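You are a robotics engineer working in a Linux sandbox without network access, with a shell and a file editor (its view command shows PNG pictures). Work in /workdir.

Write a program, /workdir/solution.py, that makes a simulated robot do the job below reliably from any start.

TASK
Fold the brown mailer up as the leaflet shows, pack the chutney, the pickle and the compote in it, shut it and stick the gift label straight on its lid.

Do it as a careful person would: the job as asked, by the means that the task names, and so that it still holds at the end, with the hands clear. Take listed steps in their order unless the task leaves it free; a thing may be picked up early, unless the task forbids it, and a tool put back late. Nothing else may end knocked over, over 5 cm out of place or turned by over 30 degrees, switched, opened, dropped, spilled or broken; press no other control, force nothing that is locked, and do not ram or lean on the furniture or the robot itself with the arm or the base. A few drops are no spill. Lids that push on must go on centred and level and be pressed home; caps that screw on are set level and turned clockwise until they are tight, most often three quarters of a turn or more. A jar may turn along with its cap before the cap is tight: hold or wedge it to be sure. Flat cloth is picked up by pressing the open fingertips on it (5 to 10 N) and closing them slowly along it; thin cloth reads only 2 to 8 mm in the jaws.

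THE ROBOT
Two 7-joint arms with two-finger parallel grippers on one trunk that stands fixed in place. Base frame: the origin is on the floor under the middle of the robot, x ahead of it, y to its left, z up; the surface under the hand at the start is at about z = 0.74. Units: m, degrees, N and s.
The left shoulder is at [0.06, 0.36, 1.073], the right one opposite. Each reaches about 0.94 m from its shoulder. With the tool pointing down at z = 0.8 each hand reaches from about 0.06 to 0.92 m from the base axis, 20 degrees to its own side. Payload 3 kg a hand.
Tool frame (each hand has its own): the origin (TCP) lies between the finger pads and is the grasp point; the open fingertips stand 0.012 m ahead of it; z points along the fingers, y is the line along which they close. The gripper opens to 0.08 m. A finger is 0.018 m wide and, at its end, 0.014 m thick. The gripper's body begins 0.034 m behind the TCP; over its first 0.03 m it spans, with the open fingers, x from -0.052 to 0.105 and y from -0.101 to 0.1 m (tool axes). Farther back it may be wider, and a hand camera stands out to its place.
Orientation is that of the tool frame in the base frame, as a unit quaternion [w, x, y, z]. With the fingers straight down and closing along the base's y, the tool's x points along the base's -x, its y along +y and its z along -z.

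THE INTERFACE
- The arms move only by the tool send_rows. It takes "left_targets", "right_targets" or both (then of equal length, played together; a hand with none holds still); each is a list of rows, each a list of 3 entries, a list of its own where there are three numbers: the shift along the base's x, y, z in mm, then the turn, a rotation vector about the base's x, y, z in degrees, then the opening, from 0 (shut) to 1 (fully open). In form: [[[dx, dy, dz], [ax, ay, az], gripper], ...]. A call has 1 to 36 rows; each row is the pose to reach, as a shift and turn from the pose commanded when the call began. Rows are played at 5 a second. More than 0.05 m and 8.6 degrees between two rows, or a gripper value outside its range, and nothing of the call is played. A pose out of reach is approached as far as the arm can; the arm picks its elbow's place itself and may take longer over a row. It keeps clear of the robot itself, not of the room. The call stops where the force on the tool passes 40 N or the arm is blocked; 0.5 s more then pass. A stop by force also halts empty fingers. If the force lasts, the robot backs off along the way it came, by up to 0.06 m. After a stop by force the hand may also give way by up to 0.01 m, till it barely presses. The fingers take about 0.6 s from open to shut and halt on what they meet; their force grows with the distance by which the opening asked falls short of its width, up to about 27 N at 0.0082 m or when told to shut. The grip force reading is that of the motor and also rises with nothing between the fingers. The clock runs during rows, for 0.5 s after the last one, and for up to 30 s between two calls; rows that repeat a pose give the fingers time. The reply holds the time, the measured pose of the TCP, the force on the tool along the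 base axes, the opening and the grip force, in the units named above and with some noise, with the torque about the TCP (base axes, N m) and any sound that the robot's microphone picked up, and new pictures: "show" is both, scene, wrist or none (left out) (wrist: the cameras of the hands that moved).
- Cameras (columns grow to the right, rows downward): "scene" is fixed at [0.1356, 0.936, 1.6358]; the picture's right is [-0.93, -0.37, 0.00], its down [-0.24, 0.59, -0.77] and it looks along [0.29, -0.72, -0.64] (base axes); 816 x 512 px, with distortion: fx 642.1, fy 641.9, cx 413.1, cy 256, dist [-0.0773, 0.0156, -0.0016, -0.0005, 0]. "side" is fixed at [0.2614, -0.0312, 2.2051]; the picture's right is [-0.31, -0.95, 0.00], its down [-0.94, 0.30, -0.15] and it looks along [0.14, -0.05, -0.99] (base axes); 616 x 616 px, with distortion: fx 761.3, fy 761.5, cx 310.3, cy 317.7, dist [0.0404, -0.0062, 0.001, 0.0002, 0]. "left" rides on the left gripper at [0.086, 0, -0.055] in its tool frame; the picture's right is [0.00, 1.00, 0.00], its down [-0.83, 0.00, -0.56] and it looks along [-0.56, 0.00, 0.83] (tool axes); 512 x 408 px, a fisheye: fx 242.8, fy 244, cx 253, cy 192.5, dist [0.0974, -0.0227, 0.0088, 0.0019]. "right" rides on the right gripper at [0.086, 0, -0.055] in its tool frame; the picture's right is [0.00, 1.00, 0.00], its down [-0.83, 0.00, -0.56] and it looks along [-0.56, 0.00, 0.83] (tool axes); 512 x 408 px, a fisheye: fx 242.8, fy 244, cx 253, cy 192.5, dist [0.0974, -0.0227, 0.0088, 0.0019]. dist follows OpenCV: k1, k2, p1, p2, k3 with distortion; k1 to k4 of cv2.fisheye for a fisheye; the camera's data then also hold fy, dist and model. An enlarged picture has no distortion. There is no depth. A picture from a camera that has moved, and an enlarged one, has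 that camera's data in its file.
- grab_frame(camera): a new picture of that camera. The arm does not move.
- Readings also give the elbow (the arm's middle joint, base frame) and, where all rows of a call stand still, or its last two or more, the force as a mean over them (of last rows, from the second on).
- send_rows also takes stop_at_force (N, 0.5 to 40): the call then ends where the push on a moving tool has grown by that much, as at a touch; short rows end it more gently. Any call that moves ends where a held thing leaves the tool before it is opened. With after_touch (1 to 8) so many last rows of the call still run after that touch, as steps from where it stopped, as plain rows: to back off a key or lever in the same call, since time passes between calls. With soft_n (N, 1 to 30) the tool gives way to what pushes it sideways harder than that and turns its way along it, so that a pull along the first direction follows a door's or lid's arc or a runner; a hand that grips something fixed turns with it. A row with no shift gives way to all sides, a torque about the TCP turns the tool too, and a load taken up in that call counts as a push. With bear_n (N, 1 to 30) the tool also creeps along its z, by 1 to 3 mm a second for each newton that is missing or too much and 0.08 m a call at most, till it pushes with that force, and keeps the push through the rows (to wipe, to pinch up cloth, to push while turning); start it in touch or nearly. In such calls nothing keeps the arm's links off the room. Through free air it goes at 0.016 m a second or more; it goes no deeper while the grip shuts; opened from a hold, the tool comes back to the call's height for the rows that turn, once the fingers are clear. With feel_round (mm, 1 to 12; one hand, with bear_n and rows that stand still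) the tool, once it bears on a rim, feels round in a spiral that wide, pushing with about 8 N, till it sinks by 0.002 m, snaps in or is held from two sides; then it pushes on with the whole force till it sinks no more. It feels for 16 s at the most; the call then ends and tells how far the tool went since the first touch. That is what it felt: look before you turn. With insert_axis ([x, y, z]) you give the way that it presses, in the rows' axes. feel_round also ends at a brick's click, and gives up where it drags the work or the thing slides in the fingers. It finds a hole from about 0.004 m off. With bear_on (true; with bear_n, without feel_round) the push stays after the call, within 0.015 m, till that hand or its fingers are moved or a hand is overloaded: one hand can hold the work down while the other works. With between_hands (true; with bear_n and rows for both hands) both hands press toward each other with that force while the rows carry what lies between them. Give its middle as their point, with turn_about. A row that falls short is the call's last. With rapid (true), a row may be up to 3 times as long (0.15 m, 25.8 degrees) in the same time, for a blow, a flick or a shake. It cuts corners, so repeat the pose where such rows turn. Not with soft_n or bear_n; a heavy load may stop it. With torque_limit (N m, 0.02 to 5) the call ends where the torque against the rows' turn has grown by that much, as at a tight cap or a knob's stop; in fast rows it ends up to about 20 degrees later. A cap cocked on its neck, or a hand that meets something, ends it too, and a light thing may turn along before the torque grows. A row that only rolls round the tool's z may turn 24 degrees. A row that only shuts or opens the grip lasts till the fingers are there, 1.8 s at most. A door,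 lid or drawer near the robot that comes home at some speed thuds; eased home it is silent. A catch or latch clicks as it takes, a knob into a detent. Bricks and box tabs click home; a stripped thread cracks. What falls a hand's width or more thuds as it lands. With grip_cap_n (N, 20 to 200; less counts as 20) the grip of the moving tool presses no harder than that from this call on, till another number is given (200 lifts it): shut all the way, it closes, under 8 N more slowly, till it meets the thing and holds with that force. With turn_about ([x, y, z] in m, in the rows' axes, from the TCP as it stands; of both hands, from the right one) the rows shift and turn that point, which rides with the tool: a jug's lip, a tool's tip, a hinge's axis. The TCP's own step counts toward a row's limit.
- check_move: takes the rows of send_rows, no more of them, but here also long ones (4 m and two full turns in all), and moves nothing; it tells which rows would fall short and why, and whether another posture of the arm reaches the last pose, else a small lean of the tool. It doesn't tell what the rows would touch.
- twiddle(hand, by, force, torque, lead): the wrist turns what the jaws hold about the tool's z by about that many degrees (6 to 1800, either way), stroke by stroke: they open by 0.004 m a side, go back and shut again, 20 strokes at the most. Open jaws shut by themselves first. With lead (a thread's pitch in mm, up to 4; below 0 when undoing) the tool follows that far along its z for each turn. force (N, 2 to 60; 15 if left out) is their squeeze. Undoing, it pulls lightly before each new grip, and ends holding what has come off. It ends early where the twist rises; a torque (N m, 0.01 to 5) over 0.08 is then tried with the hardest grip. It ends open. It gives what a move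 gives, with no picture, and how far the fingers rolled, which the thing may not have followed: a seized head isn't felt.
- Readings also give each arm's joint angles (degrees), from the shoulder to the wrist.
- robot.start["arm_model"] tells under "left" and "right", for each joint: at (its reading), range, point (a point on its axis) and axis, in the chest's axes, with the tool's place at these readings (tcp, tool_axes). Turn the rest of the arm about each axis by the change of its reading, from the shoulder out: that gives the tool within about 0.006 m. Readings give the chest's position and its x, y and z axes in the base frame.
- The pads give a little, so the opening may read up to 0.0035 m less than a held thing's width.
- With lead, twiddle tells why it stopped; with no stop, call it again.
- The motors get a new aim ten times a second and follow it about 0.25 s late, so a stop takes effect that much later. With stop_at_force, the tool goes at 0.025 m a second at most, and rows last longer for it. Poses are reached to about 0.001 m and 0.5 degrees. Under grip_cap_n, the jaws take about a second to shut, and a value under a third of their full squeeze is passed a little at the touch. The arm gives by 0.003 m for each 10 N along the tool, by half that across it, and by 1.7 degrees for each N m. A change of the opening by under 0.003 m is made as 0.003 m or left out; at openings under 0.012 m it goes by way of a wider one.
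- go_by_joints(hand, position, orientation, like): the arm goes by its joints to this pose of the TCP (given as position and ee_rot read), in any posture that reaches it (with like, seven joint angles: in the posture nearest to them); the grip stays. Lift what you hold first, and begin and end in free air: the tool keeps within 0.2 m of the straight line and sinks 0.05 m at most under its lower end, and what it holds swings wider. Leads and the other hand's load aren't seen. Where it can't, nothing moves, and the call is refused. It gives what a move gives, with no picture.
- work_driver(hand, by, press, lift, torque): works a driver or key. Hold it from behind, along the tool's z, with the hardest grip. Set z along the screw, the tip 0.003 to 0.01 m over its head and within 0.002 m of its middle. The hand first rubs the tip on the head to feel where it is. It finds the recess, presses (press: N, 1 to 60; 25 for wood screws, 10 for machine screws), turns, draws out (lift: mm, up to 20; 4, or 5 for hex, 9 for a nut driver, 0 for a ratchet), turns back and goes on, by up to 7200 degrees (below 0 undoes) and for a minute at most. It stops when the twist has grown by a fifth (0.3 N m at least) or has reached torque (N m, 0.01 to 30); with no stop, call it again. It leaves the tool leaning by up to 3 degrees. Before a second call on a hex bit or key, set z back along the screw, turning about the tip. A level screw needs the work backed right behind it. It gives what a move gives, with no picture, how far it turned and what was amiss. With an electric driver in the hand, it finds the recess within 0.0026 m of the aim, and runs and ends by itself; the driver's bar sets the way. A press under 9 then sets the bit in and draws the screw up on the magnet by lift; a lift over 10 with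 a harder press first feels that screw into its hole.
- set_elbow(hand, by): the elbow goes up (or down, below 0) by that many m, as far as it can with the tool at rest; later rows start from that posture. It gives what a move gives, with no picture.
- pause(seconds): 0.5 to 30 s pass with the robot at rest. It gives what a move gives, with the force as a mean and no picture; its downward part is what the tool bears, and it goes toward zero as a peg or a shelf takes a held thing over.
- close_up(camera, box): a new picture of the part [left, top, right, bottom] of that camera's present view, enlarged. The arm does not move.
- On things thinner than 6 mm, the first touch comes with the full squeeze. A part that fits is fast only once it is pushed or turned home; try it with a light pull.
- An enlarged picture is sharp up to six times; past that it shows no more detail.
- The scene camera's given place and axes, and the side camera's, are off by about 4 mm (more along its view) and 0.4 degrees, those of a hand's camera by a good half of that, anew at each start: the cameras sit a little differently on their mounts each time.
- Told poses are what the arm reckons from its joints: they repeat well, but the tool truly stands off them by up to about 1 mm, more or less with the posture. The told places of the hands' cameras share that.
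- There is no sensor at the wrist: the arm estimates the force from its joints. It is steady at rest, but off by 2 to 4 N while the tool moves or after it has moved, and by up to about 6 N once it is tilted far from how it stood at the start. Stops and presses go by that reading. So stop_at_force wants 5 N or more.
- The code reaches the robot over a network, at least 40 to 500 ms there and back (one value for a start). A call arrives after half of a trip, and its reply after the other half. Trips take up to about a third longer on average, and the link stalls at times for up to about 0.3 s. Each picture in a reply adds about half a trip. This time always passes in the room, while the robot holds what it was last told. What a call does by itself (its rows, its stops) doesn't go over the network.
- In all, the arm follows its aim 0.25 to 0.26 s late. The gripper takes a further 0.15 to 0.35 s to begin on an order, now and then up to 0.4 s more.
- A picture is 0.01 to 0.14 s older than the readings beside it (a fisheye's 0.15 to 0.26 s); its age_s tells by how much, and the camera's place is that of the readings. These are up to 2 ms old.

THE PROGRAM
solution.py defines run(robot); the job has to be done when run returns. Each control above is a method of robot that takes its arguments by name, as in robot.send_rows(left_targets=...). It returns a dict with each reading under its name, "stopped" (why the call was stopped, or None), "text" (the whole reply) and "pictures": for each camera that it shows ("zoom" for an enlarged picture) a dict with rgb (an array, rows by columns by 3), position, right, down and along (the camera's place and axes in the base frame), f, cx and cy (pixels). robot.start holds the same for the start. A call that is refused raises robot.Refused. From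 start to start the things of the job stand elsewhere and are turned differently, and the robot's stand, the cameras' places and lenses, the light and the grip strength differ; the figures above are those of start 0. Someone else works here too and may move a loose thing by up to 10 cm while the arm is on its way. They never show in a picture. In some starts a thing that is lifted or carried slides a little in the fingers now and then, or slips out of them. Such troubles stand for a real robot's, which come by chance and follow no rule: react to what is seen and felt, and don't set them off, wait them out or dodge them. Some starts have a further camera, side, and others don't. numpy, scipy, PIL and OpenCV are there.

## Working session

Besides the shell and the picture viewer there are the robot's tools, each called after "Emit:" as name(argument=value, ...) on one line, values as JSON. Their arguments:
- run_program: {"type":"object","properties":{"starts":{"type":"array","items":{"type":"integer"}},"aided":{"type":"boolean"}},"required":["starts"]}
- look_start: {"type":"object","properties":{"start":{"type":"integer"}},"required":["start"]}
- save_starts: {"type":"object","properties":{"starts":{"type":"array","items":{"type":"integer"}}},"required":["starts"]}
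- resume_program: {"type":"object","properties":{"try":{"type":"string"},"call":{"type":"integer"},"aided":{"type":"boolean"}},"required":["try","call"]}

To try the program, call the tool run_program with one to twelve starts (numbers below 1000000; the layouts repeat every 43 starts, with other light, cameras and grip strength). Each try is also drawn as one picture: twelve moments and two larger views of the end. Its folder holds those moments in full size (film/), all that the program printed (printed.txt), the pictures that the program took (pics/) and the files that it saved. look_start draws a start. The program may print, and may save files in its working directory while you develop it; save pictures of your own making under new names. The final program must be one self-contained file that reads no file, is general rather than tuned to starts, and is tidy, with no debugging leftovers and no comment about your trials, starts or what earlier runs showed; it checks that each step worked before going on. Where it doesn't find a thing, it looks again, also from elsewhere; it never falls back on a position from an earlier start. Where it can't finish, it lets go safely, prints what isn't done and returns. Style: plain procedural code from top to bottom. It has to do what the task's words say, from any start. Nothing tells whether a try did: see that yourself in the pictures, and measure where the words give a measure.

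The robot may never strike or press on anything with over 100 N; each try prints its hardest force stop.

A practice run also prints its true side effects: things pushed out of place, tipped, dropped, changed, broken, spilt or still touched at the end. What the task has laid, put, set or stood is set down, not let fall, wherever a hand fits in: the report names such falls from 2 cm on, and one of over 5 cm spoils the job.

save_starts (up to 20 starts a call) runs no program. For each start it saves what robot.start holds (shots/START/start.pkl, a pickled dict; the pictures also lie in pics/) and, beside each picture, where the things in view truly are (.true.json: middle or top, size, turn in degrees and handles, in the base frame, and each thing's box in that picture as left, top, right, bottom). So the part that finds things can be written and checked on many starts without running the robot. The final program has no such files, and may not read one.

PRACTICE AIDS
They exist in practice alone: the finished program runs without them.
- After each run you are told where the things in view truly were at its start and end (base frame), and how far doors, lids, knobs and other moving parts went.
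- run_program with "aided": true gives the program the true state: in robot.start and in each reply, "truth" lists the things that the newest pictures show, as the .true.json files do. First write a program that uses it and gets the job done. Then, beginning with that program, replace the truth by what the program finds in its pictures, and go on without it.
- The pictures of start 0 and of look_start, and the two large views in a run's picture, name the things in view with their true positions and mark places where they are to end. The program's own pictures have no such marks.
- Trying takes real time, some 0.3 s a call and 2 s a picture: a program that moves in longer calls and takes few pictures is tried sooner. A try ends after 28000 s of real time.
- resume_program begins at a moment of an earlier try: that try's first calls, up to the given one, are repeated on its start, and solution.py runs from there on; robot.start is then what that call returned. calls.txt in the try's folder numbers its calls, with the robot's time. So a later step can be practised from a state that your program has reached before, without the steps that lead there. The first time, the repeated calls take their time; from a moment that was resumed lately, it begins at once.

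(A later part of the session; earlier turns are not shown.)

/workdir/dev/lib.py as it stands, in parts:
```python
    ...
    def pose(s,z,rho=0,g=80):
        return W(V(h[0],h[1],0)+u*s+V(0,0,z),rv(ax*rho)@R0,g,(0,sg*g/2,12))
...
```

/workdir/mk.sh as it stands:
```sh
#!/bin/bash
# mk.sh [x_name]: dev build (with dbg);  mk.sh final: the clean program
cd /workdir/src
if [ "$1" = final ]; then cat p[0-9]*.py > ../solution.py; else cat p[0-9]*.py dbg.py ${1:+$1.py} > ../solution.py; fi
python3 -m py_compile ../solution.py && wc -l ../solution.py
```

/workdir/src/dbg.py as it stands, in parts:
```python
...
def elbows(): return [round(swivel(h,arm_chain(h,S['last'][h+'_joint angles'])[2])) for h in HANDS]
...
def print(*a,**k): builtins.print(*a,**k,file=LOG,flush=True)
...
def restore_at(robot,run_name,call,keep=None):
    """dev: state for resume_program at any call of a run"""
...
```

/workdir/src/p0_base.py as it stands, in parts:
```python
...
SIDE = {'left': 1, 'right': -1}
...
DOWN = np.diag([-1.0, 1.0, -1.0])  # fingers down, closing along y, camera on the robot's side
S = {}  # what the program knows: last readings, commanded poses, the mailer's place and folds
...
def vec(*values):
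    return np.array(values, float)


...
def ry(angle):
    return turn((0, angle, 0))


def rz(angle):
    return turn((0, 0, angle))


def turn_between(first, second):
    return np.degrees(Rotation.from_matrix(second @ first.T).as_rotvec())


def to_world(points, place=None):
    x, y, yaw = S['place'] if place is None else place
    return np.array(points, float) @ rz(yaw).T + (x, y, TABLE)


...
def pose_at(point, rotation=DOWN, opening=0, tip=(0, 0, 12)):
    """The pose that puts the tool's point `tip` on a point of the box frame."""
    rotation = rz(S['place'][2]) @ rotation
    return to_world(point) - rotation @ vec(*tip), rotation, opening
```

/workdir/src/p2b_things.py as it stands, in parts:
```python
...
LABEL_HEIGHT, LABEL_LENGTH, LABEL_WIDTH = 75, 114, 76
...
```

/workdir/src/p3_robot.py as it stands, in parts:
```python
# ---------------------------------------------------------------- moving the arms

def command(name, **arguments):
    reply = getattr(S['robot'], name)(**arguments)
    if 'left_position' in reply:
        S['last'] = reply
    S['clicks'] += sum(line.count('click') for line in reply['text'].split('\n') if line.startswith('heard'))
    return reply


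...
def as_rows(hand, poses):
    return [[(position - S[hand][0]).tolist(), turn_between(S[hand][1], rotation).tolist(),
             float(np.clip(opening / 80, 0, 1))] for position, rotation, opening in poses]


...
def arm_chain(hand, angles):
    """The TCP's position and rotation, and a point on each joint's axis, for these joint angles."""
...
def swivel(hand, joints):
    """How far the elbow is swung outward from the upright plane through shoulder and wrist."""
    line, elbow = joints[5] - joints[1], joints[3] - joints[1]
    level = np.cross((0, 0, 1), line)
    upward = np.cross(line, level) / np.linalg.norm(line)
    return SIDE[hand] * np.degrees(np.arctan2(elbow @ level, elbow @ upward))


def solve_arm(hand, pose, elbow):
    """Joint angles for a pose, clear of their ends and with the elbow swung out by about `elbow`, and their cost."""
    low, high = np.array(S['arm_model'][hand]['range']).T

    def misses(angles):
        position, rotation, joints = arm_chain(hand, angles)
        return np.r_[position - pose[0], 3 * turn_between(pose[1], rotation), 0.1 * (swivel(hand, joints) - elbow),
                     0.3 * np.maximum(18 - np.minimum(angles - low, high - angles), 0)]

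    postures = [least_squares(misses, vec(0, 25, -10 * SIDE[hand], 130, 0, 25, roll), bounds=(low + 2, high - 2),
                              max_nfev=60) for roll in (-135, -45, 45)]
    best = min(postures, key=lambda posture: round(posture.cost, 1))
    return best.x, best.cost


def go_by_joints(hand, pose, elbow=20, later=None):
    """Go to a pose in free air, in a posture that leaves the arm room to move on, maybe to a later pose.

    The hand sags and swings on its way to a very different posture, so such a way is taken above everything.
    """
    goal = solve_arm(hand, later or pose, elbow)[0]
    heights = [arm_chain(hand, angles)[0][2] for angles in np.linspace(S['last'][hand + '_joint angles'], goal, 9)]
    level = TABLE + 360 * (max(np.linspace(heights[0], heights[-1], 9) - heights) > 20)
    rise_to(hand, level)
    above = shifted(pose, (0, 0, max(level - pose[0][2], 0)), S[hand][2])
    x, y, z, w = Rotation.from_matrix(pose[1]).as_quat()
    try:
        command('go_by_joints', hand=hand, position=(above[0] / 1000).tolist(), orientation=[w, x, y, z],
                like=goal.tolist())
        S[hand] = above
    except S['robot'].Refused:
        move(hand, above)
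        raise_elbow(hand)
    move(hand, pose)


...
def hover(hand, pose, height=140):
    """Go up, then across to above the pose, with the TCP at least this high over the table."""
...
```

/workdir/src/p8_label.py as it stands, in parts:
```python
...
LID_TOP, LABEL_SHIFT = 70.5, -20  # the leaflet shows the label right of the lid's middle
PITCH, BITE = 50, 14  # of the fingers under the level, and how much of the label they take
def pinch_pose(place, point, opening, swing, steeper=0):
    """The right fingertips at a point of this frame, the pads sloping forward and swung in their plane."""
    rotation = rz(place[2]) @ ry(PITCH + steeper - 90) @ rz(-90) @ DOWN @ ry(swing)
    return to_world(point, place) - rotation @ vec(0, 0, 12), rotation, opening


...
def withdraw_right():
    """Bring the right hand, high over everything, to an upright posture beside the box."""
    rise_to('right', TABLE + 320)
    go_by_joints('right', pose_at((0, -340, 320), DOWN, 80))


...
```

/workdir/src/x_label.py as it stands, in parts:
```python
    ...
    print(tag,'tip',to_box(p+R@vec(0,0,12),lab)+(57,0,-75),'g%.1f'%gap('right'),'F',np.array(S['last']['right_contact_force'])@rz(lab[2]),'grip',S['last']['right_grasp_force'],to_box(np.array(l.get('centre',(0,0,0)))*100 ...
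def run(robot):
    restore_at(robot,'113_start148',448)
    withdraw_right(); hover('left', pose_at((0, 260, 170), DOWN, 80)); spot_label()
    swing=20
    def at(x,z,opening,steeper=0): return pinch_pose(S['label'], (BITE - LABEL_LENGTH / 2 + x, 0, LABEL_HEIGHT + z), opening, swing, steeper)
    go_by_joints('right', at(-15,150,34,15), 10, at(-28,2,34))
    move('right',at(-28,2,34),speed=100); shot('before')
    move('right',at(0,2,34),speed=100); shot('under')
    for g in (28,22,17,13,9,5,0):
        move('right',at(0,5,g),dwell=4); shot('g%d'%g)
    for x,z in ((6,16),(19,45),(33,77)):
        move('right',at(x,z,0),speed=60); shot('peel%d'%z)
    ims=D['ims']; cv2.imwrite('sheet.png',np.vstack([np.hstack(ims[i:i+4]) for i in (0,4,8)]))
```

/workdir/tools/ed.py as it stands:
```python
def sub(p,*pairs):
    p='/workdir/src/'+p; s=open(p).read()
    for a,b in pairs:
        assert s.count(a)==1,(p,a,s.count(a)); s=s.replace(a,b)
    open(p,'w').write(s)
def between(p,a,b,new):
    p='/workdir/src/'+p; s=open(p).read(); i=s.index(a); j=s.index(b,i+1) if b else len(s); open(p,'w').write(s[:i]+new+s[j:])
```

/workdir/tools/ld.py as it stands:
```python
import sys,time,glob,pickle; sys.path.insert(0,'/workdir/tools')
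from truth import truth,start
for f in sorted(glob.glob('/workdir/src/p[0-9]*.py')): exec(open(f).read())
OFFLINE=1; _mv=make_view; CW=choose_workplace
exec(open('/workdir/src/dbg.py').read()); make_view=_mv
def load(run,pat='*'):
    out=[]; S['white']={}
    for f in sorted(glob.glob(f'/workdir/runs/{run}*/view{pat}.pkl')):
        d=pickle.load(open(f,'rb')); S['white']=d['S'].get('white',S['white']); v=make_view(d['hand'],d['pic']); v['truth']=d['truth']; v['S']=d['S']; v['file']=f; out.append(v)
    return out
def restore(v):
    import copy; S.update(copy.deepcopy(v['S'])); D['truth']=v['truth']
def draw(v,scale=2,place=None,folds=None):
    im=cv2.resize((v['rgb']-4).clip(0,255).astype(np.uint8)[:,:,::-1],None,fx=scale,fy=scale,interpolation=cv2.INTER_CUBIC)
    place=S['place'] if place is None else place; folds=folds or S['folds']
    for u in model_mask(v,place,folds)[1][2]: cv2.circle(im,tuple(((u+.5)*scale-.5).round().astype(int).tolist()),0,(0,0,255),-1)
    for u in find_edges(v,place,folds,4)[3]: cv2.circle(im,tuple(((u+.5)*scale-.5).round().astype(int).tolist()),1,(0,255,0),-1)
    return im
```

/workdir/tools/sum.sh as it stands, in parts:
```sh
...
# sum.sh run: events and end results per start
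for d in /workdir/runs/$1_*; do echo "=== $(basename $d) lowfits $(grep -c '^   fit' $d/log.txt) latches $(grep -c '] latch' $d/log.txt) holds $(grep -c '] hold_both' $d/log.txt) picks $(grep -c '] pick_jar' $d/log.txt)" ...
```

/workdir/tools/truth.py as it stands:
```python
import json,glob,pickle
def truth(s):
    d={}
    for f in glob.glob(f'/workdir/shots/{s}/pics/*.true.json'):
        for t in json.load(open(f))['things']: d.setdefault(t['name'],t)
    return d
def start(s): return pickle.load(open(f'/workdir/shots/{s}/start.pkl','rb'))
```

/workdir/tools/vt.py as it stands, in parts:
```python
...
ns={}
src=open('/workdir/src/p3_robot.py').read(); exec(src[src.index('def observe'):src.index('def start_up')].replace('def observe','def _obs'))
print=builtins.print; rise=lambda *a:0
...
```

View /workdir/view/a.png

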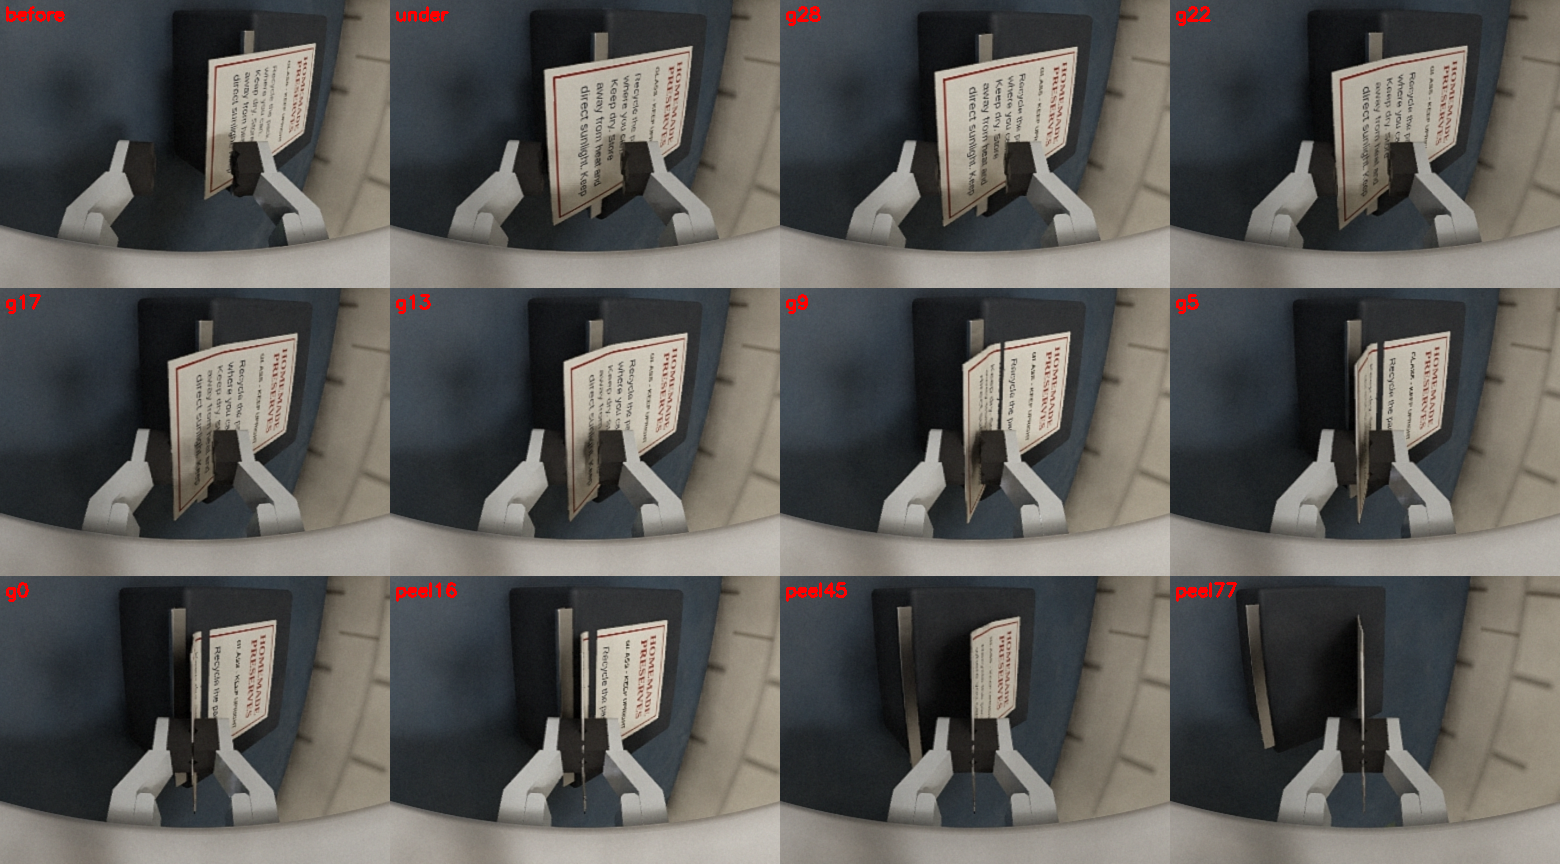

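```bash
cd /workdir
nproc; cat > /tmp/a.py <<'E'
exec(open('/workdir/tools/ld.py').read())
P=builtins.print
from multiprocessing import Pool
S.update(pickle.load(open('/workdir/runs/113_start148/stage8.pkl','rb'))['S'])
low, high = np.array(S['arm_model']['right']['range']).T
def pp(place, point, roll, swing, steeper=0):
    rotation = rz(place[2]) @ ry(PITCH + steeper - 90) @ rz(roll) @ DOWN @ ry(swing)
    return to_world(point, place) - rotation @ vec(0, 0, 12), rotation, 0
def sol(pose,elbow,x0):
    def misses(angles):
        position, rotation, joints = arm_chain('right', angles)
        return np.r_[position - pose[0], 3 * turn_between(pose[1], rotation), 0.1 * (swivel('right', joints) - elbow),
                     0.3 * np.maximum(18 - np.minimum(angles - low, high - angles), 0)]
    r=least_squares(misses, x0, bounds=(low + 2, high - 2), max_nfev=80); return r.cost,r.x
def job(k):
    t=truth(k); l=t['gift label']; place=vec(l['centre'][0]*1000,l['centre'][1]*1000,l['yaw']%180-90)
    out=[]
    for swing in (0,20,35,45):
        c,x=sol(pp(place,(-71,0,77),90,swing),10,vec(-10,25,30,135,-100,45,30))
        out.append(f"| {c:4.1f} {x[[0,3,4,5,6]].round().astype(int)} {swivel('right',arm_chain('right',x)[2]):.0f}")
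    return ' '.join([str(k),str(place.round()),*out])
with Pool(4) as p: P(*p.map(job,range(43)),sep='\n')
for swing in (35,45):
  for p in ((1,-20,220),(-40,-20,87),(-75,-20,87)):
    c,x=sol(pp(vec(465,30,0),p,90,swing),10,vec(-10,25,30,135,-100,45,30)); P(swing,p,round(c,1),x.round())
E
python3 /tmp/a.py | sed 's/  */ /g; s/\[ /[/g'
```

```text
2
0 [458. -481. -4.] | 15.4 [-130 163 -155 24 -9] 53 | 8.3 [-111 167 -153 36 44] 12 | 6.2 [50 167 -130 41 49] -4 | 5.0 [-15 166 -115 55 41] 2
1 [705. -357. 18.] | 2.1 [-57 118 -147 3 9] 30 | 0.0 [-28 125 -146 19 31] 11 | 0.0 [-22 130 -130 38 22] 10 | 0.0 [-16 131 -121 50 20] 10
2 [435. -367. 20.] | 15.9 [-124 165 -153 16 -30] 55 | 65.5 [66 172 -162 34 27] 24 | 15.4 [-76 172 -146 34 68] -18 | 15.1 [98 172 -126 42 57] -17
3 [698. -330. 9.] | 1.3 [-50 123 -147 12 26] 25 | 0.0 [-22 129 -129 27 27] 10 | 0.0 [-14 131 -114 45 21] 10 | 0.0 [-8 129 -106 57 19] 10
4 [663. -473. 33.] | 4.5 [-63 105 -146 -23 -15] 26 | 5.5 [-84 124 -149 11 -21] 42 | 12.6 [-85 133 -158 33 -8] 43 | 10.4 [-63 136 -160 41 17] 23
5 [602. -409. -32.] | 0.0 [-35 144 -121 31 52] 10 | 0.0 [-22 140 -91 49 35] 10 | 0.0 [-10 133 -76 64 29] 10 | 0.0 [-3 126 -69 75 26] 10
6 [535. -333. 29.] | 6.7 [-94 147 -148 9 -19] 46 | 11.0 [-93 157 -157 35 3] 41 | 1.5 [-52 159 -151 43 36] 10 | 0.8 [-22 160 -138 52 37] 6
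7 [484. -500. 19.] | 4.6 [-113 144 -146 -4 -31] 40 | 17.1 [-130 158 -157 28 -30] 58 | 55.8 [-120 164 -162 47 -3] 44 | 10.0 [-20 164 -158 49 46] 0
8 [663. -291. -32.] | 0.0 [-10 131 -101 36 44] 10 | 0.0 [1 123 -76 56 30] 10 | 0.0 [9 113 -64 72 24] 10 | 0.0 [13 104 -59 83 21] 10
9 [633. -328. -11.] | 0.0 [-27 138 -138 22 52] 10 | 0.0 [-18 139 -106 42 32] 10 | 0.0 [-7 135 -90 58 26] 10 | 0.0 [1 130 -82 68 24] 10
10 [600. -333. 10.] | 4.6 [-78 143 -150 22 16] 37 | 0.0 [-35 146 -138 32 38] 10 | 0.0 [-25 148 -119 48 30] 10 | 0.0 [-15 146 -109 59 28] 10
11 [608. -358. -21.] | 0.0 [-32 143 -129 28 53] 10 | 0.0 [-20 142 -98 46 34] 10 | 0.0 [-7 135 -82 62 28] 10 | 0.0 [0 129 -74 72 26] 10
12 [583. -459. 14.] | 5.1 [-95 137 -148 6 -11] 41 | 5.9 [-93 147 -154 32 8] 35 | 0.0 [-52 150 -147 41 32] 11 | 0.0 [-42 151 -136 52 30] 10
13 [683. -342. -29.] | 0.0 [-17 130 -110 31 43] 10 | 0.0 [-6 125 -84 51 28] 10 | 0.0 [2 116 -71 67 22] 10 | 0.0 [7 108 -65 78 19] 10
14 [509. -304. -34.] | 0.0 [-35 155 -106 41 60] 10 | 0.0 [-12 148 -76 56 44] 10 | 0.0 [4 139 -62 69 37] 10 | 0.0 [11 131 -54 79 35] 10
15 [626. -436. -36.] | 0.0 [-33 139 -117 31 49] 10 | 0.0 [-21 135 -88 50 33] 10 | 0.0 [-10 127 -74 65 27] 10 | 0.0 [-4 120 -67 76 24] 10
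16 [658. -447. 15.] | 3.1 [-76 123 -147 2 -2] 35 | 1.9 [-68 134 -150 25 15] 26 | 0.0 [-36 137 -141 36 27] 10 | 0.0 [-30 138 -131 49 24] 10
17 [649. -197. 34.] | 3.0 [-51 125 -147 6 4] 34 | 0.3 [-29 132 -147 24 27] 17 | 0.0 [-10 136 -133 39 26] 10 | 0.0 [-3 137 -124 51 23] 10
18 [603. -486. 18.] | 3.6 [-88 128 -146 -3 -14] 37 | 7.3 [-96 141 -153 27 -5] 42 | 3.1 [-71 145 -153 40 22] 20 | 0.0 [-44 147 -145 48 29] 10
19 [763. -293. 12.] | 0.2 [-27 107 -146 2 32] 16 | 0.0 [-14 117 -121 24 18] 10 | 0.0 [-8 118 -110 42 14] 10 | 0.0 [-2 116 -104 54 13] 10
20 [500. -280. 8.] | 6.9 [-83 161 -154 32 34] 32 | 1.4 [-19 161 -128 35 48] 3 | 0.6 [-21 160 -106 54 37] 8 | 0.0 [-9 156 -95 65 35] 10
21 [690. -319. 0.] | 0.1 [-30 126 -146 14 46] 14 | 0.0 [-18 131 -116 34 27] 10 | 0.0 [-8 129 -101 51 21] 10 | 0.0 [-2 126 -94 62 19] 10
22 [519. -395. 39.] | 1.4 [-85 149 -92 -17 -89] 25 | 13.7 [-112 152 -153 21 -39] 58 | 60.0 [-120 161 -162 45 -44] 76 | 65.5 [-43 162 -162 49 38] 6
23 [693. -358. -32.] | 0.0 [-17 128 -107 31 41] 10 | 0.0 [-7 122 -82 52 27] 10 | 0.0 [2 113 -70 68 21] 10 | 0.0 [6 105 -64 80 18] 10
24 [578. -420. 26.] | 4.1 [-89 134 -146 -2 -19] 39 | 10.3 [-99 147 -154 28 -11] 47 | 6.8 [-77 152 -157 42 21] 23 | 0.3 [-42 153 -148 49 32] 9
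25 [558. -470. 19.] | 4.6 [-98 137 -147 0 -20] 40 | 10.8 [-106 149 -155 30 -10] 47 | 5.8 [-82 154 -157 43 24] 21 | 0.0 [-50 155 -147 51 33] 9
26 [711. -304. 12.] | 1.1 [-44 120 -147 9 26] 24 | 0.0 [-19 126 -129 26 26] 10 | 0.0 [-11 128 -114 44 20] 10 | 0.0 [-5 126 -107 56 18] 10
27 [705. -345. -25.] | 0.0 [-18 126 -113 27 40] 10 | 0.0 [-8 123 -87 48 25] 10 | 0.0 [1 115 -75 65 20] 10 | 0.0 [6 107 -69 76 17] 10
28 [673. -348. -39.] | 0.0 [-14 129 -99 37 44] 10 | 0.0 [-3 121 -74 57 29] 10 | 0.0 [5 111 -63 73 24] 10 | 0.0 [9 102 -57 84 21] 10
29 [757. -349. -12.] | 0.0 [-19 116 -123 15 34] 10 | 0.0 [-11 118 -99 39 18] 10 | 0.0 [-3 113 -87 56 14] 10 | 0.0 [2 107 -82 68 12] 10
30 [710. -456. -25.] | 0.0 [-30 124 -125 20 40] 10 | 0.0 [-21 124 -98 42 23] 10 | 0.0 [-13 119 -85 59 18] 10 | 0.0 [-7 113 -79 70 16] 10
31 [422. -424. -8.] | 49.7 [54 172 -162 29 25] 37 | 13.0 [-77 170 -143 23 79] -18 | 12.6 [-74 172 -108 44 47] -4 | 7.7 [-40 169 -97 63 42] 7
32 [604. -302. -10.] | 0.0 [-28 143 -137 25 54] 10 | 0.0 [-18 143 -104 44 34] 10 | 0.0 [-5 138 -88 59 28] 10 | 0.0 [4 133 -80 69 26] 10
33 [487. -341. 27.] | 8.6 [-106 155 -149 12 -25] 50 | 19.4 [-103 165 -162 36 8] 39 | 6.1 [-25 166 -151 42 47] 2 | 5.7 [36 166 -135 50 46] -3
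34 [643. -432. -35.] | 0.0 [-31 136 -116 30 47] 10 | 0.0 [-19 132 -88 49 31] 10 | 0.0 [-9 125 -74 65 25] 10 | 0.0 [-3 117 -68 76 23] 10
35 [661. -456. -29.] | 0.0 [-34 133 -126 24 46] 10 | 0.0 [-24 132 -97 45 29] 10 | 0.0 [-14 126 -83 61 23] 10 | 0.0 [-8 120 -76 72 21] 10
36 [678. -351. -22.] | 0.0 [-22 131 -121 26 44] 10 | 0.0 [-12 129 -93 46 28] 10 | 0.0 [-2 122 -79 62 22] 10 | 0.0 [3 116 -73 73 20] 10
37 [436. -425. 30.] | 4.5 [-116 152 -146 -5 -43] 40 | 26.1 [-138 166 -158 25 -47] 64 | 281.9 [46 172 -162 43 -28] 59 | 30.6 [86 172 -160 43 84] -32
38 [594. -354. 7.] | 4.7 [-81 145 -151 23 17] 37 | 0.0 [-39 148 -138 32 38] 10 | 0.0 [-28 149 -118 49 30] 10 | 0.0 [-17 147 -108 60 28] 10
39 [600. -307. 39.] | 3.6 [-71 129 -146 -5 -17] 37 | 8.9 [-82 143 -153 26 -11] 46 | 6.5 [-62 148 -157 41 18] 25 | 0.4 [-27 149 -149 48 31] 10
40 [516. -438. -21.] | 0.5 [-81 158 -148 30 56] 15 | 0.2 [-53 158 -114 42 42] 8 | 0.0 [-35 154 -94 58 35] 10 | 0.0 [-20 149 -84 68 33] 10
41 [829. -473. -35.] | 0.0 [-20 101 -94 25 19] 10 | 0.0 [-11 95 -78 49 9] 10 | 0.0 [-4 84 -71 68 5] 10 | 0.0 [0 73 -68 81 2] 10
42 [705. -343. -25.] | 0.0 [-17 126 -113 27 40] 10 | 0.0 [-7 123 -87 48 25] 10 | 0.0 [1 115 -75 65 20] 10 | 0.0 [6 107 -69 76 17] 10
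35 (1, -20, 220) 0.0 [29. 19. 31. 117. -59. 80. 13.]
35 (-40, -20, 87) 0.0 [42. 31. 20. 119. -62. 72. 27.]
35 (-75, -20, 87) 0.0 [44. 29. 21. 122. -60. 73. 29.]
45 (1, -20, 220) 0.0 [38. 25. 24. 108. -56. 91. 12.]
45 (-40, -20, 87) 0.0 [46. 37. 17. 111. -57. 83. 24.]
45 (-75, -20, 87) 0.0 [49. 35. 18. 114. -54. 84. 27.]
```

```bash
cd /workdir && python3 - <<'E'
import cv2,numpy as np,glob
ims=[]
for k in (0,2,22,31,37,19):
    f=glob.glob(f'/workdir/shots/{k}/pics/*scene.png')[0]
    im=cv2.imread(f); ims.append(cv2.resize(im,(680,427)))
cv2.imwrite('/workdir/view/a.png',np.vstack([np.hstack(ims[:2]),np.hstack(ims[2:4]),np.hstack(ims[4:])]))
E
sed -n 1,75p src/p4_place.py
```

```text
# ---------------------------------------------------------------- surveying the table

MAP_CENTRE, MAP_HALF, MAP_CELL = (600, 0), 850, 5
SURVEY = ((430, 200, 15), (450, 350, 20), (570, 280, 0),  # x, y and tilt of the hands; the first three always
          (520, 170, 15), (500, 430, 15), (640, 380, 5), (640, 180, 10))


def agreed(sightings, count):
    """The `count` places that most sightings agree on, each seen at least twice."""
    places = []
    while sightings and len(places) < count:
        groups = [[other for other in sightings if np.linalg.norm(other[:2] - one[:2]) < 16] for one in sightings]
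        group = max(groups[::-1], key=len)
        if len(group) < 2:
            break
        places.append(np.median(group, 0))
        sightings = [one for one in sightings if np.linalg.norm(one[:2] - places[-1][:2]) > 40]
    return places


def view_from(x, y, tilt):
    move_both({hand: [(vec(x, side * y, TABLE + 340), ry(tilt) @ DOWN, 80)] for hand, side in SIDE.items()},
              speed=220)
    return look(*HANDS)


def calibrate_cameras():
    """Look at the flat blank with the hands turned two ways, which shows how their cameras sit."""
    for _ in range(3):
        x, y, _ = S['place']
        views = []
        for height, yaw in ((280, 0), (280, 90), (140, 90), (140, 0)):
            move_both({hand: [(vec(max(x, 430), y + side * 165, TABLE + height), rz(-side * yaw) @ DOWN, 80)]
                       for hand, side in SIDE.items()}, speed=220)
            views += look(*HANDS)
        S['place'] = search_mailer(views[-2:], 120, 45)
        S['place'], _, S['mount'], _, share = fit_mailer(views, {}, calibrate=True)
        if share > 0.85:
            return views
        S['mount'] = {hand: np.zeros(6) for hand in HANDS}
    raise RuntimeError('the mailer is not found')


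def survey():
    """Find the mailer, the jars and the label, and map the free part of the table."""
    views = [make_view(hand, S['last']['pictures'][hand]) for hand in HANDS]
    views += [view for spot in SURVEY[:3] for view in view_from(*spot)]
    S['place'] = search_mailer(views, 320, 90)
    close_views = calibrate_cameras()
    for further in SURVEY[3:] + (None,):
        jars = agreed([jar for view in views for jar in find_jars(view)], 3)
        label = agreed([label for label in map(find_label, views) if label is not None], 1)
        if len(jars) == 3 and label:
            break
        if further is None:
            raise RuntimeError('a jar or the label is not found')
        views += view_from(*further)
    S['jars'] = dict(zip(('compote', 'chutney', 'pickle'), sorted(jars, key=lambda jar: jar[2])))
    S['label'] = label[0]
    map_table(views + close_views)


def map_cells(points):
    """Column and row in the table's map."""
    return (points[..., 1::-1] - MAP_CENTRE[::-1] + MAP_HALF) / MAP_CELL


def map_table(views):
    """Maps of the distance to what stands fixed on the table, and of the distance from its edge."""
    grid = plan_grid(MAP_CENTRE, MAP_HALF, MAP_CELL)
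    bare = np.zeros(grid.shape[:2], np.uint8)
    for view in views:
        places = pixels(view, grid)
        lit = sample(view['rgb'], places)[..., 2] > 0.25 * view['white'][2]
        bare |= (sample(view['table'].astype(np.float32), places) > 0.5) & lit & (places[..., 1] < 245)  # clear of the fingers
```

View /workdir/view/a.png

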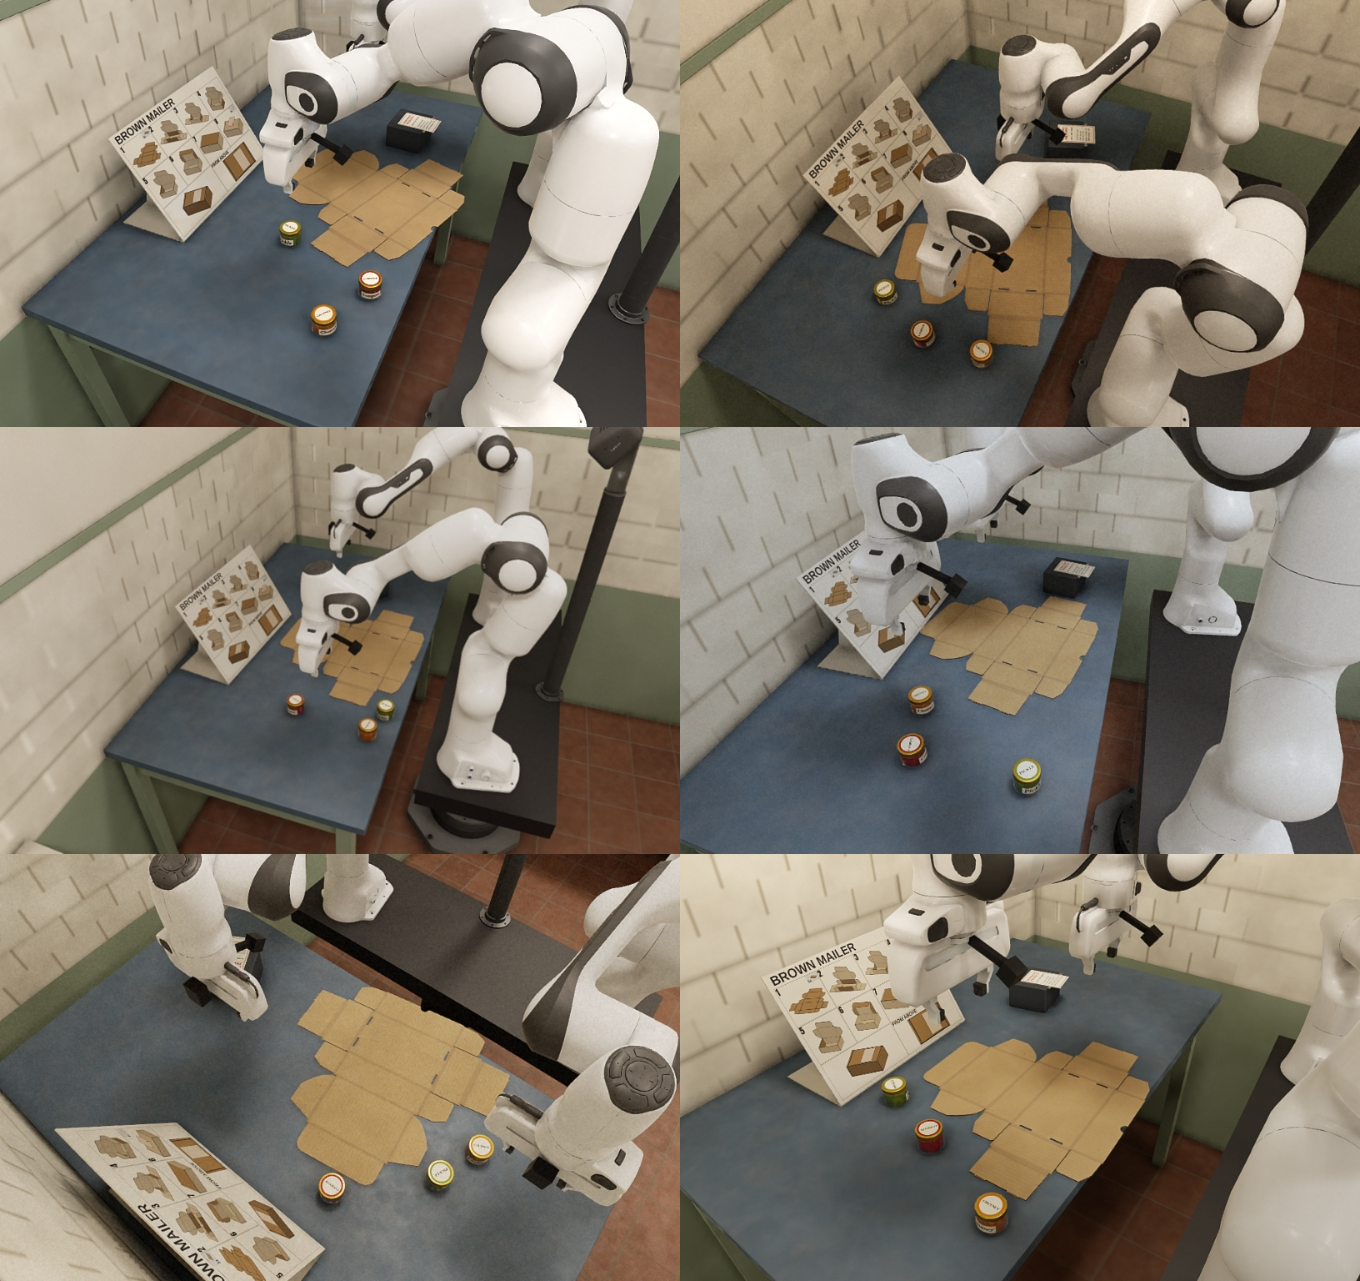

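```bash
cd /workdir && cat > /tmp/e.py <<'E'
exec(open('/workdir/tools/ed.py').read())
sub('p3_robot.py',
("def solve_arm(hand, pose, elbow):\n","def solve_arm(hand, pose, elbow, wrists=WRISTS):\n"),
("""    postures = [least_squares(misses, vec(0, 25, -10 * SIDE[hand], 130, 0, 25, roll), bounds=(low + 2, high - 2),
                              max_nfev=60) for roll in (-135, -45, 45)]
""","""    postures = [least_squares(misses, vec(0, 25, -10 * SIDE[hand], 130, *wrist), bounds=(low + 2, high - 2),
                              max_nfev=60) for wrist in wrists]
"""),
("def go_by_joints(hand, pose, elbow=20, later=None):","def go_by_joints(hand, pose, elbow=20, later=None, wrists=WRISTS):"),
("goal = solve_arm(hand, later or pose, elbow)[0]","goal = solve_arm(hand, later or pose, elbow, wrists)[0]"),
("moving the arms\n\n","moving the arms\n\nWRISTS = ((0, 25, -135), (0, 25, -45), (0, 25, 45))  # the last three joints' angles from which postures are sought\n\n\n"))
sub('p8_label.py',("@ rz(-90) @ DOWN @ ry(swing)","@ rz(90) @ DOWN @ ry(swing)"))
E
python3 /tmp/e.py
python3 - <<'E'
import sys; sys.path.insert(0,'/workdir/tools')
from truth import *
L={k:[round(x*1000) for x in truth(k)['gift label']['centre'][:2]]+[truth(k)['gift label']['yaw']%180-90] for k in range(43)}
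open('/workdir/src/x_label.py','w').write('LAB='+repr(L)+'''
def run(robot):
    restore_at(robot,'113_start148',448)
    withdraw_right(); hover('left', pose_at((0, 260, 170), DOWN, 80)); S['place']=vec(465,30,0)
    W=((-100,45,30),)
    for k in (0,2,4,6,7,12,18,20,22,24,25,31,33,37,39,17,19,14,41,10):
        lab=vec(*LAB[k])
        def path(swing):
            return [pinch_pose(lab, (BITE - LABEL_LENGTH / 2 + x, 0, LABEL_HEIGHT + z), opening, swing, steeper)
                for x, z, opening, steeper in ((-15, 150, 34, 15), (-28, 2, 34, 0), (0, 2, 34, 0), (8, 18, 0, 0),
                                               (19, 45, 0, 0), (33, 77, 0, 4), (50, 140, 0, 8))]+[pinch_pose(S['place'],(x,-20,LID_TOP+h),0,swing) for x,h in ((1,150),(1,81),(-25,55),(-40,17),(-75,17))]
        cands=sorted((solve_arm('right',path(s)[1],10,W)[1]+abs(s-15)/10,s) for s in (0,15,30,45))
        for c,s in cands:
            p=path(s); go_by_joints('right',p[0],10,p[1],W)
            t=command('check_move',right_targets=as_rows('right',p))['text']
            ok='every row is in reach' in t
            print(k,lab,s,round(c,1),ok,np.round(S['last']['right_joint angles']),elbows()[1],'' if ok else t[:230])
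            if ok: break
''')
E
./mk.sh x_label
```

```text
1739 ../solution.py
```

Emit:
resume_program(try="113_start148", call=448)

```text
start 148: the program ran to its end; ended at 1021 s after 159 calls; force stops 0; side effects: none; picture: runs/116_start148/film.png
truly, at the start (base frame, m): brown mailer middle [0.48, 0.062, 0.741], turned -88.0 degrees; chutney middle [0.431, 0.378, 0.762], turned -180.0 degrees; brown mailer inside top [0.484, 0.063, 0.743], turned -88.0 degrees; pickle middle [0.79, 0.25, 0.762], turned -25.0 degrees; compote middle [0.635, 0.305, 0.762], turned 60.0 degrees; gift label middle [0.763, -0.293, 0.815], turned -78.0 degrees; brown mailer right wall top middle [0.487, -0.118, 0.741], turned to 0.0 degrees (shut 90.0, open 0.0); brown mailer right outer wall middle [0.485, -0.08, 0.741], turned to 0.0 degrees (shut 90.0, open 0.0); brown mailer right inner wall middle [0.488, -0.156, 0.741], turned to 0.0 degrees (shut 90.0, open 0.0); brown mailer right back ear middle [0.585, -0.069, 0.741], turned to 0.0 degrees (shut 90.0, open 0.0); brown mailer right front ear middle [0.385, -0.076, 0.741], turned to -0.0 degrees (shut 90.0, open 0.0); brown mailer right lid wing middle [0.686, -0.053, 0.741], turned to 0.0 degrees (shut 90.0, open 0.0); brown mailer back wall middle [0.581, 0.066, 0.741], turned to -0.0 degrees (shut 90.0, open 0.0); brown mailer left inner wall middle [0.472, 0.28, 0.741], turned to 0.0 degrees (shut 90.0, open 0.0); brown mailer left wall top middle [0.473, 0.243, 0.741], turned to 0.0 degrees (shut 90.0, open 0.0); brown mailer front wall middle [0.379, 0.059, 0.741], turned to 0.0 degrees (shut 90.0, open 0.0)
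truly, at the end (base frame, m): brown mailer middle [0.473, 0.022, 0.741], turned -86.0 degrees; gift label middle [0.763, -0.293, 0.815], turned -78.0 degrees; brown mailer left wall top middle [0.466, 0.127, 0.811], turned to 86.5 degrees (shut 90.0, open 0.0); brown mailer left outer wall middle [0.466, 0.13, 0.776], turned to 89.6 degrees (shut 90.0, open 0.0); brown mailer left inner wall middle [0.466, 0.123, 0.777], turned to 92.9 degrees (shut 90.0, open 0.0); brown mailer left lid wing middle [0.467, 0.117, 0.782], turned to 93.4 degrees (shut 90.0, open 0.0); brown mailer left front ear middle [0.429, 0.124, 0.775], turned to 89.6 degrees (shut 90.0, open 0.0); brown mailer lid middle [0.473, 0.022, 0.808], turned to 90.9 degrees (shut 90.0, open 0.0); brown mailer back wall middle [0.539, 0.026, 0.776], turned to 91.1 degrees (shut 90.0, open 0.0); brown mailer tuck flap middle [0.409, 0.018, 0.775], turned to 88.7 degrees (shut 90.0, open 0.0); brown mailer front wall middle [0.406, 0.018, 0.776], turned to 89.3 degrees (shut 90.0, open 0.0); brown mailer right wall top middle [0.48, -0.083, 0.811], turned to 87.2 degrees (shut 90.0, open 0.0); label feeder middle [0.788, -0.287, 0.777], turned -78.0 degrees; brown mailer right outer wall middle [0.48, -0.086, 0.776], turned to 89.6 degrees (shut 90.0, open 0.0); brown mailer right inner wall middle [0.48, -0.079, 0.777], turned to 92.2 degrees (shut 90.0, open 0.0)
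truly, parts that move: brown mailer right wall top turns from 90 (shut) to 0 (open) degrees: 0 at the start, 0 to 87.2 on the way, 87.2 at the end; brown mailer right outer wall turns from 90 (shut) to 0 (open) degrees: 0 at the start, 0 to 89.6 on the way, 89.6 at the end; brown mailer right inner wall turns from 90 (shut) to 0 (open) degrees: 0 at the start, 0 to 92.2 on the way, 92.2 at the end; brown mailer right back ear turns from 90 (shut) to 0 (open) degrees: 0 at the start, 0 to 0 on the way, 0 at the end; brown mailer right front ear turns from 90 (shut) to 0 (open) degrees: -0 at the start, -0 to -0 on the way, -0 at the end; brown mailer right lid wing turns from 90 (shut) to 0 (open) degrees: 0 at the start, 0 to 0 on the way, 0 at the end; brown mailer back wall turns from 90 (shut) to 0 (open) degrees: -0 at the start, -0 to 91.1 on the way, 91.1 at the end; brown mailer left inner wall turns from 90 (shut) to 0 (open) degrees: 0 at the start, 0 to 92.9 on the way, 92.9 at the end
```

```bash
cd /workdir && sed 's/  */ /g; s/\. / /g; s/\[ /[/g; s/\.\]/]/g; s/(1 is at the shoulder)//g' runs/116_start148/log.txt | cut -c1-250
```

```text
0 [458 -481 -4] 30 7.4 False [31 -46 -45 170 -87 56 -28] 33 right hand would fall short: row 8, 9 (row 8: the arm would meet the other arm; short by 0.028 m and 1.0 degrees; another posture of the arm reaches the last pose)
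0 [458 -481 -4] 45 7.9 False [38 -36 -40 168 -86 69 -16] 24 right hand would fall short: row 8, 9, 10, 11, 12 (row 8: the arm would meet the other arm; short by 0.089 m and 2.0 degrees; another posture of the arm reaches the last pose)
 SHORT 464 right hand out of reach, approached as far as the arm can: row 4 (row 4: the arm would meet the robot's body; short by 0.009 m and 0.0 degrees)
 mv 464 r[-65 -506.3 258.9] g33.8 F[0 -1 3] 
0 [458 -481 -4] 15 12.9 False [-157 56 133 170 -74 48 -50] 42 right hand would fall short: row 1, 2, 3, 4, 5, 6, 7 (row 1: the arm would meet the robot's body; short by 0.034 m and 0.0 degrees; another posture of the arm reaches the last pose)
 REFUSED 466 go_by_joints it found no way there; nothing moved
 SHORT 467 right hand out of reach, approached as far as the arm can: row 2 (row 2: the arm would meet the robot's body; short by 0.016 m and 7.0 degrees)
 mv 467 r[-65.2 -506.8 241.2] g33.8 F[-0 0 2] 
 SHORT 468 right hand out of reach, approached as far as the arm can: row 1 (row 1: the arm would meet the robot's body; short by 0.016 m and 7.0 degrees)
 mv 468 r[-65.2 -506.8 241.2] g33.8 F[-0 0 2] 
0 [458 -481 -4] 0 16.9 False [-162 51 130 171 -68 36 -59] 39 right hand would fall short: row 1, 2, 3, 4, 5, 6, 7 (row 1: the arm would meet the robot's body; short by 0.016 m and 7.0 degrees; another posture of the arm reaches the last pose)
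2 [435 -367 20] 0 17.4 False [-44 -18 16 156 -133 -33 3] -5 right hand would fall short: row 2, 3, 4 (row 2: the arm would meet the robot's body; short by 0.047 m and 5.0 degrees; another posture of the arm reaches the last pose)
 SHORT 473 right hand out of reach, approached as far as the arm can: row 2 (row 2: joint 5, 6 at its end ; short by 0.01 m and 0.0 degrees)
 mv 473 r[-84.1 -416.3 263.8] g33.8 F[-1 -1 2] 
 SHORT 475 right hand out of reach, approached as far as the arm can: row 2 (row 2: the arm would meet the robot's body; short by 0.016 m and 0.0 degrees)
 mv 475 r[-83.9 -417.5 316.4] g33.8 F[-2 -1 1] 
2 [435 -367 20] 45 18.0 False [58 -72 -35 174 -83 91 -40] 48 right hand would fall short: row 1, 2, 3, 4, 5, 6, 7, 8, 9, 10, 11, 12 (row 1: joint 4 at its end ; short by 0.09 m and 0.0 degrees; another posture of the arm reaches the last pose)
2 [435 -367 20] 30 21.0 False [-56 -47 47 163 -129 -22 26] -36 right hand would fall short: row 8, 9 (row 8: the arm would meet the other arm; short by 0.024 m and 1.0 degrees; another posture of the arm reaches the last pose)
2 [435 -367 20] 15 44.7 False [117 37 -141 164 -117 -32 -3] -24 right hand would fall short: row 2, 3, 4, 5, 6, 7 (row 2: joint 3, 4 at its end ; short by 0.118 m and 12.0 degrees; another posture of the arm reaches the last pose)
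 SHORT 483 right hand out of reach, approached as far as the arm can: row 4 (row 4: joint 3, 5, 6 at its end ; short by 0.026 m and 0.0 degrees)
 mv 483 r[-84.1 -416.8 298.4] g33.8 F[-1 -1 1] 
4 [663 -473 33] 15 3.8 True [-102 80 94 133 -96 62 -84] 82 
6 [535 -333 29] 45 3.8 False [58 -30 -50 162 -102 54 -22] 23 right hand would fall short: row 8, 9, 10, 11, 12 (row 8: the arm would meet the other arm; short by 0.077 m and 7.0 degrees; another posture of the arm reaches the last pose)
6 [535 -333 29] 30 6.5 False [-109 63 109 162 -105 67 -43] 60 right hand would fall short: row 8, 9, 10 (row 8: the arm would meet the other arm; short by 0.023 m and 2.0 degrees; another posture of the arm reaches the last pose)
6 [535 -333 29] 0 8.2 True [-113 76 101 156 -82 57 -73] 76 
7 [484 -500 19] 0 6.1 True [-140 81 101 158 -76 61 -90] 80 
12 [583 -459 14] 30 3.0 False [-117 42 105 152 -100 50 -38] 41 right hand would fall short: row 8, 9, 10 (row 8: the arm would meet the other arm; short by 0.029 m and 1.0 degrees; another posture of the arm reaches the last pose)
12 [583 -459 14] 45 3.0 False [16 -10 -24 151 -95 36 -20] 4 right hand would fall short: row 8, 9, 10, 11, 12 (row 8: the arm would meet the other arm; short by 0.086 m and 3.0 degrees; another posture of the arm reaches the last pose)
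12 [583 -459 14] 0 6.6 True [-116 79 98 147 -86 61 -70] 79 
18 [603 -486 18] 45 3.0 False [13 -6 -27 147 -103 29 -20] 3 right hand would fall short: row 8, 9, 10, 11, 12 (row 8: the arm would meet the other arm; short by 0.086 m and 4.0 degrees; another posture of the arm reaches the last pose)
18 [603 -486 18] 0 5.1 True [-114 76 96 141 -82 58 -80] 78 
20 [500 -280 8] 15 1.1 True [43 -30 -33 164 -67 35 -29] 17 
22 [519 -395 39] 0 2.9 True [-128 55 103 156 -55 39 -109] 54 
24 [578 -420 26] 45 3.3 False [32 -14 -40 153 -107 33 -21] 9 right hand would fall short: row 8, 9, 10, 11, 12 (row 8: the arm would meet the other arm; short by 0.082 m and 5.0 degrees; another posture of the arm reaches the last pose)
24 [578 -420 26] 0 5.6 True [-8 -10 -2 152 38 23 -161] 0 
25 [558 -470 19] 45 3.0 False [34 -19 -47 156 -106 39 -22] 14 right hand would fall short: row 8, 9, 10, 11, 12 (row 8: the arm would meet the other arm; short by 0.084 m and 3.0 degrees; another posture of the arm reaches the last pose)
25 [558 -470 19] 0 6.1 True [-123 71 98 149 -77 53 -82] 72 
31 [422 -424 -8] 45 10.6 False [29 -33 -14 171 -66 68 -12] 8 right hand would fall short: row 8, 9, 10, 11, 12 (row 8: the arm would meet the other arm; short by 0.089 m and 2.0 degrees; another posture of the arm reaches the last pose)
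31 [422 -424 -8] 15 13.7 True [-67 -43 49 159 -136 -30 48] -34 
33 [487 -341 27] 45 8.7 False [7 -29 -1 170 -91 34 -22] 1 right hand would fall short: row 8, 9, 10, 11, 12 (row 8: the arm would meet the other arm; short by 0.074 m and 6.0 degrees; another posture of the arm reaches the last pose)
33 [487 -341 27] 0 10.2 False [-135 52 114 167 -62 33 -83] 48 right hand would fall short: row 2, 3, 4 (row 2: joint 4, 6 at its end ; short by 0.028 m and 3.0 degrees; another posture of the arm reaches the last pose)
 SHORT 561 right hand out of reach, approached as far as the arm can: row 4 (row 4: the arm would meet the robot's body; short by 0.007 m and 0.0 degrees)
 mv 561 r[-29.1 -397.3 257.7] g33.8 F[-1 0 1] 
33 [487 -341 27] 30 11.9 False [-143 46 140 170 -84 42 -47] 30 right hand would fall short: row 8, 9 (row 8: the arm would meet the other arm; short by 0.022 m and 2.0 degrees; another posture of the arm reaches the last pose)
33 [487 -341 27] 15 18.4 True [-56 -22 40 152 -129 -23 9] -15 
 SHORT 566 right hand out of reach, approached as far as the arm can: row 4 (row 4: joint 5, 6 at its end ; short by 0.014 m and 0.0 degrees)
 mv 566 r[-29.3 -398.1 311 ] g33.8 F[-1 0 -1] 
37 [436 -425 30] 0 6.0 False [-155 63 113 171 -54 42 -109] 57 right hand would fall short: row 2, 3, 4, 5, 6, 8 (row 2: the arm would meet the robot's body; short by 0.132 m and 13.0 degrees; another posture of the arm reaches the last pose)
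37 [436 -425 30] 15 16.5 False [-64 -21 23 159 -120 -30 -27] -9 right hand would fall short: row 2, 3 (row 2: the arm would meet the robot's body; short by 0.043 m and 5.0 degrees; another posture of the arm reaches the last pose)
 SHORT 573 right hand out of reach, approached as far as the arm can: row 4 (row 4: joint 5, 6 at its end ; short by 0.026 m and 0.0 degrees)
 mv 573 r[-78.9 -483.7 299 ] g33.8 F[1 0 1] 
37 [436 -425 30] 45 33.5 False [133 40 -144 167 -146 -1 28] -24 right hand would fall short: row 2, 8, 9, 10, 11, 12 (row 2: the arm would meet the robot's body; short by 0.072 m and 7.0 degrees; another posture of the arm reaches the last pose)
 REFUSED 578 go_by_joints it found no way there; nothing moved
37 [436 -425 30] 30 100.4 False [128 34 -164 174 -94 -16 -49] -9 right hand would fall short: row 2, 3, 4, 5, 6, 7, 8, 9, 10, 11, 12 (row 2: joint 3, 4 at its end ; short by 0.152 m and 15.0 degrees; another posture of the arm reaches the last pose)
39 [600 -307 39] 45 3.4 False [52 -11 -48 150 -108 32 -21] 8 right hand would fall short: row 8, 9, 10, 11, 12 (row 8: the arm would meet the other arm; short by 0.077 m and 9.0 degrees; another posture of the arm reaches the last pose)
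39 [600 -307 39] 0 5.1 True [-97 82 97 143 -83 63 -82] 83 
17 [649 -197 34] 15 1.3 True [-73 72 96 137 -101 69 -50] 74 
19 [763 -293 12] 15 0.0 True [-57 36 69 118 -77 44 -42] 34 
14 [509 -304 -34] 15 0.0 True [28 -14 -6 151 -41 51 -1] 2 
41 [829 -473 -35] 15 0.0 True [-34 39 43 90 -62 63 -20] 26 
10 [600 -333 10] 15 0.0 True [-92 72 102 148 -99 76 -34] 73 
```

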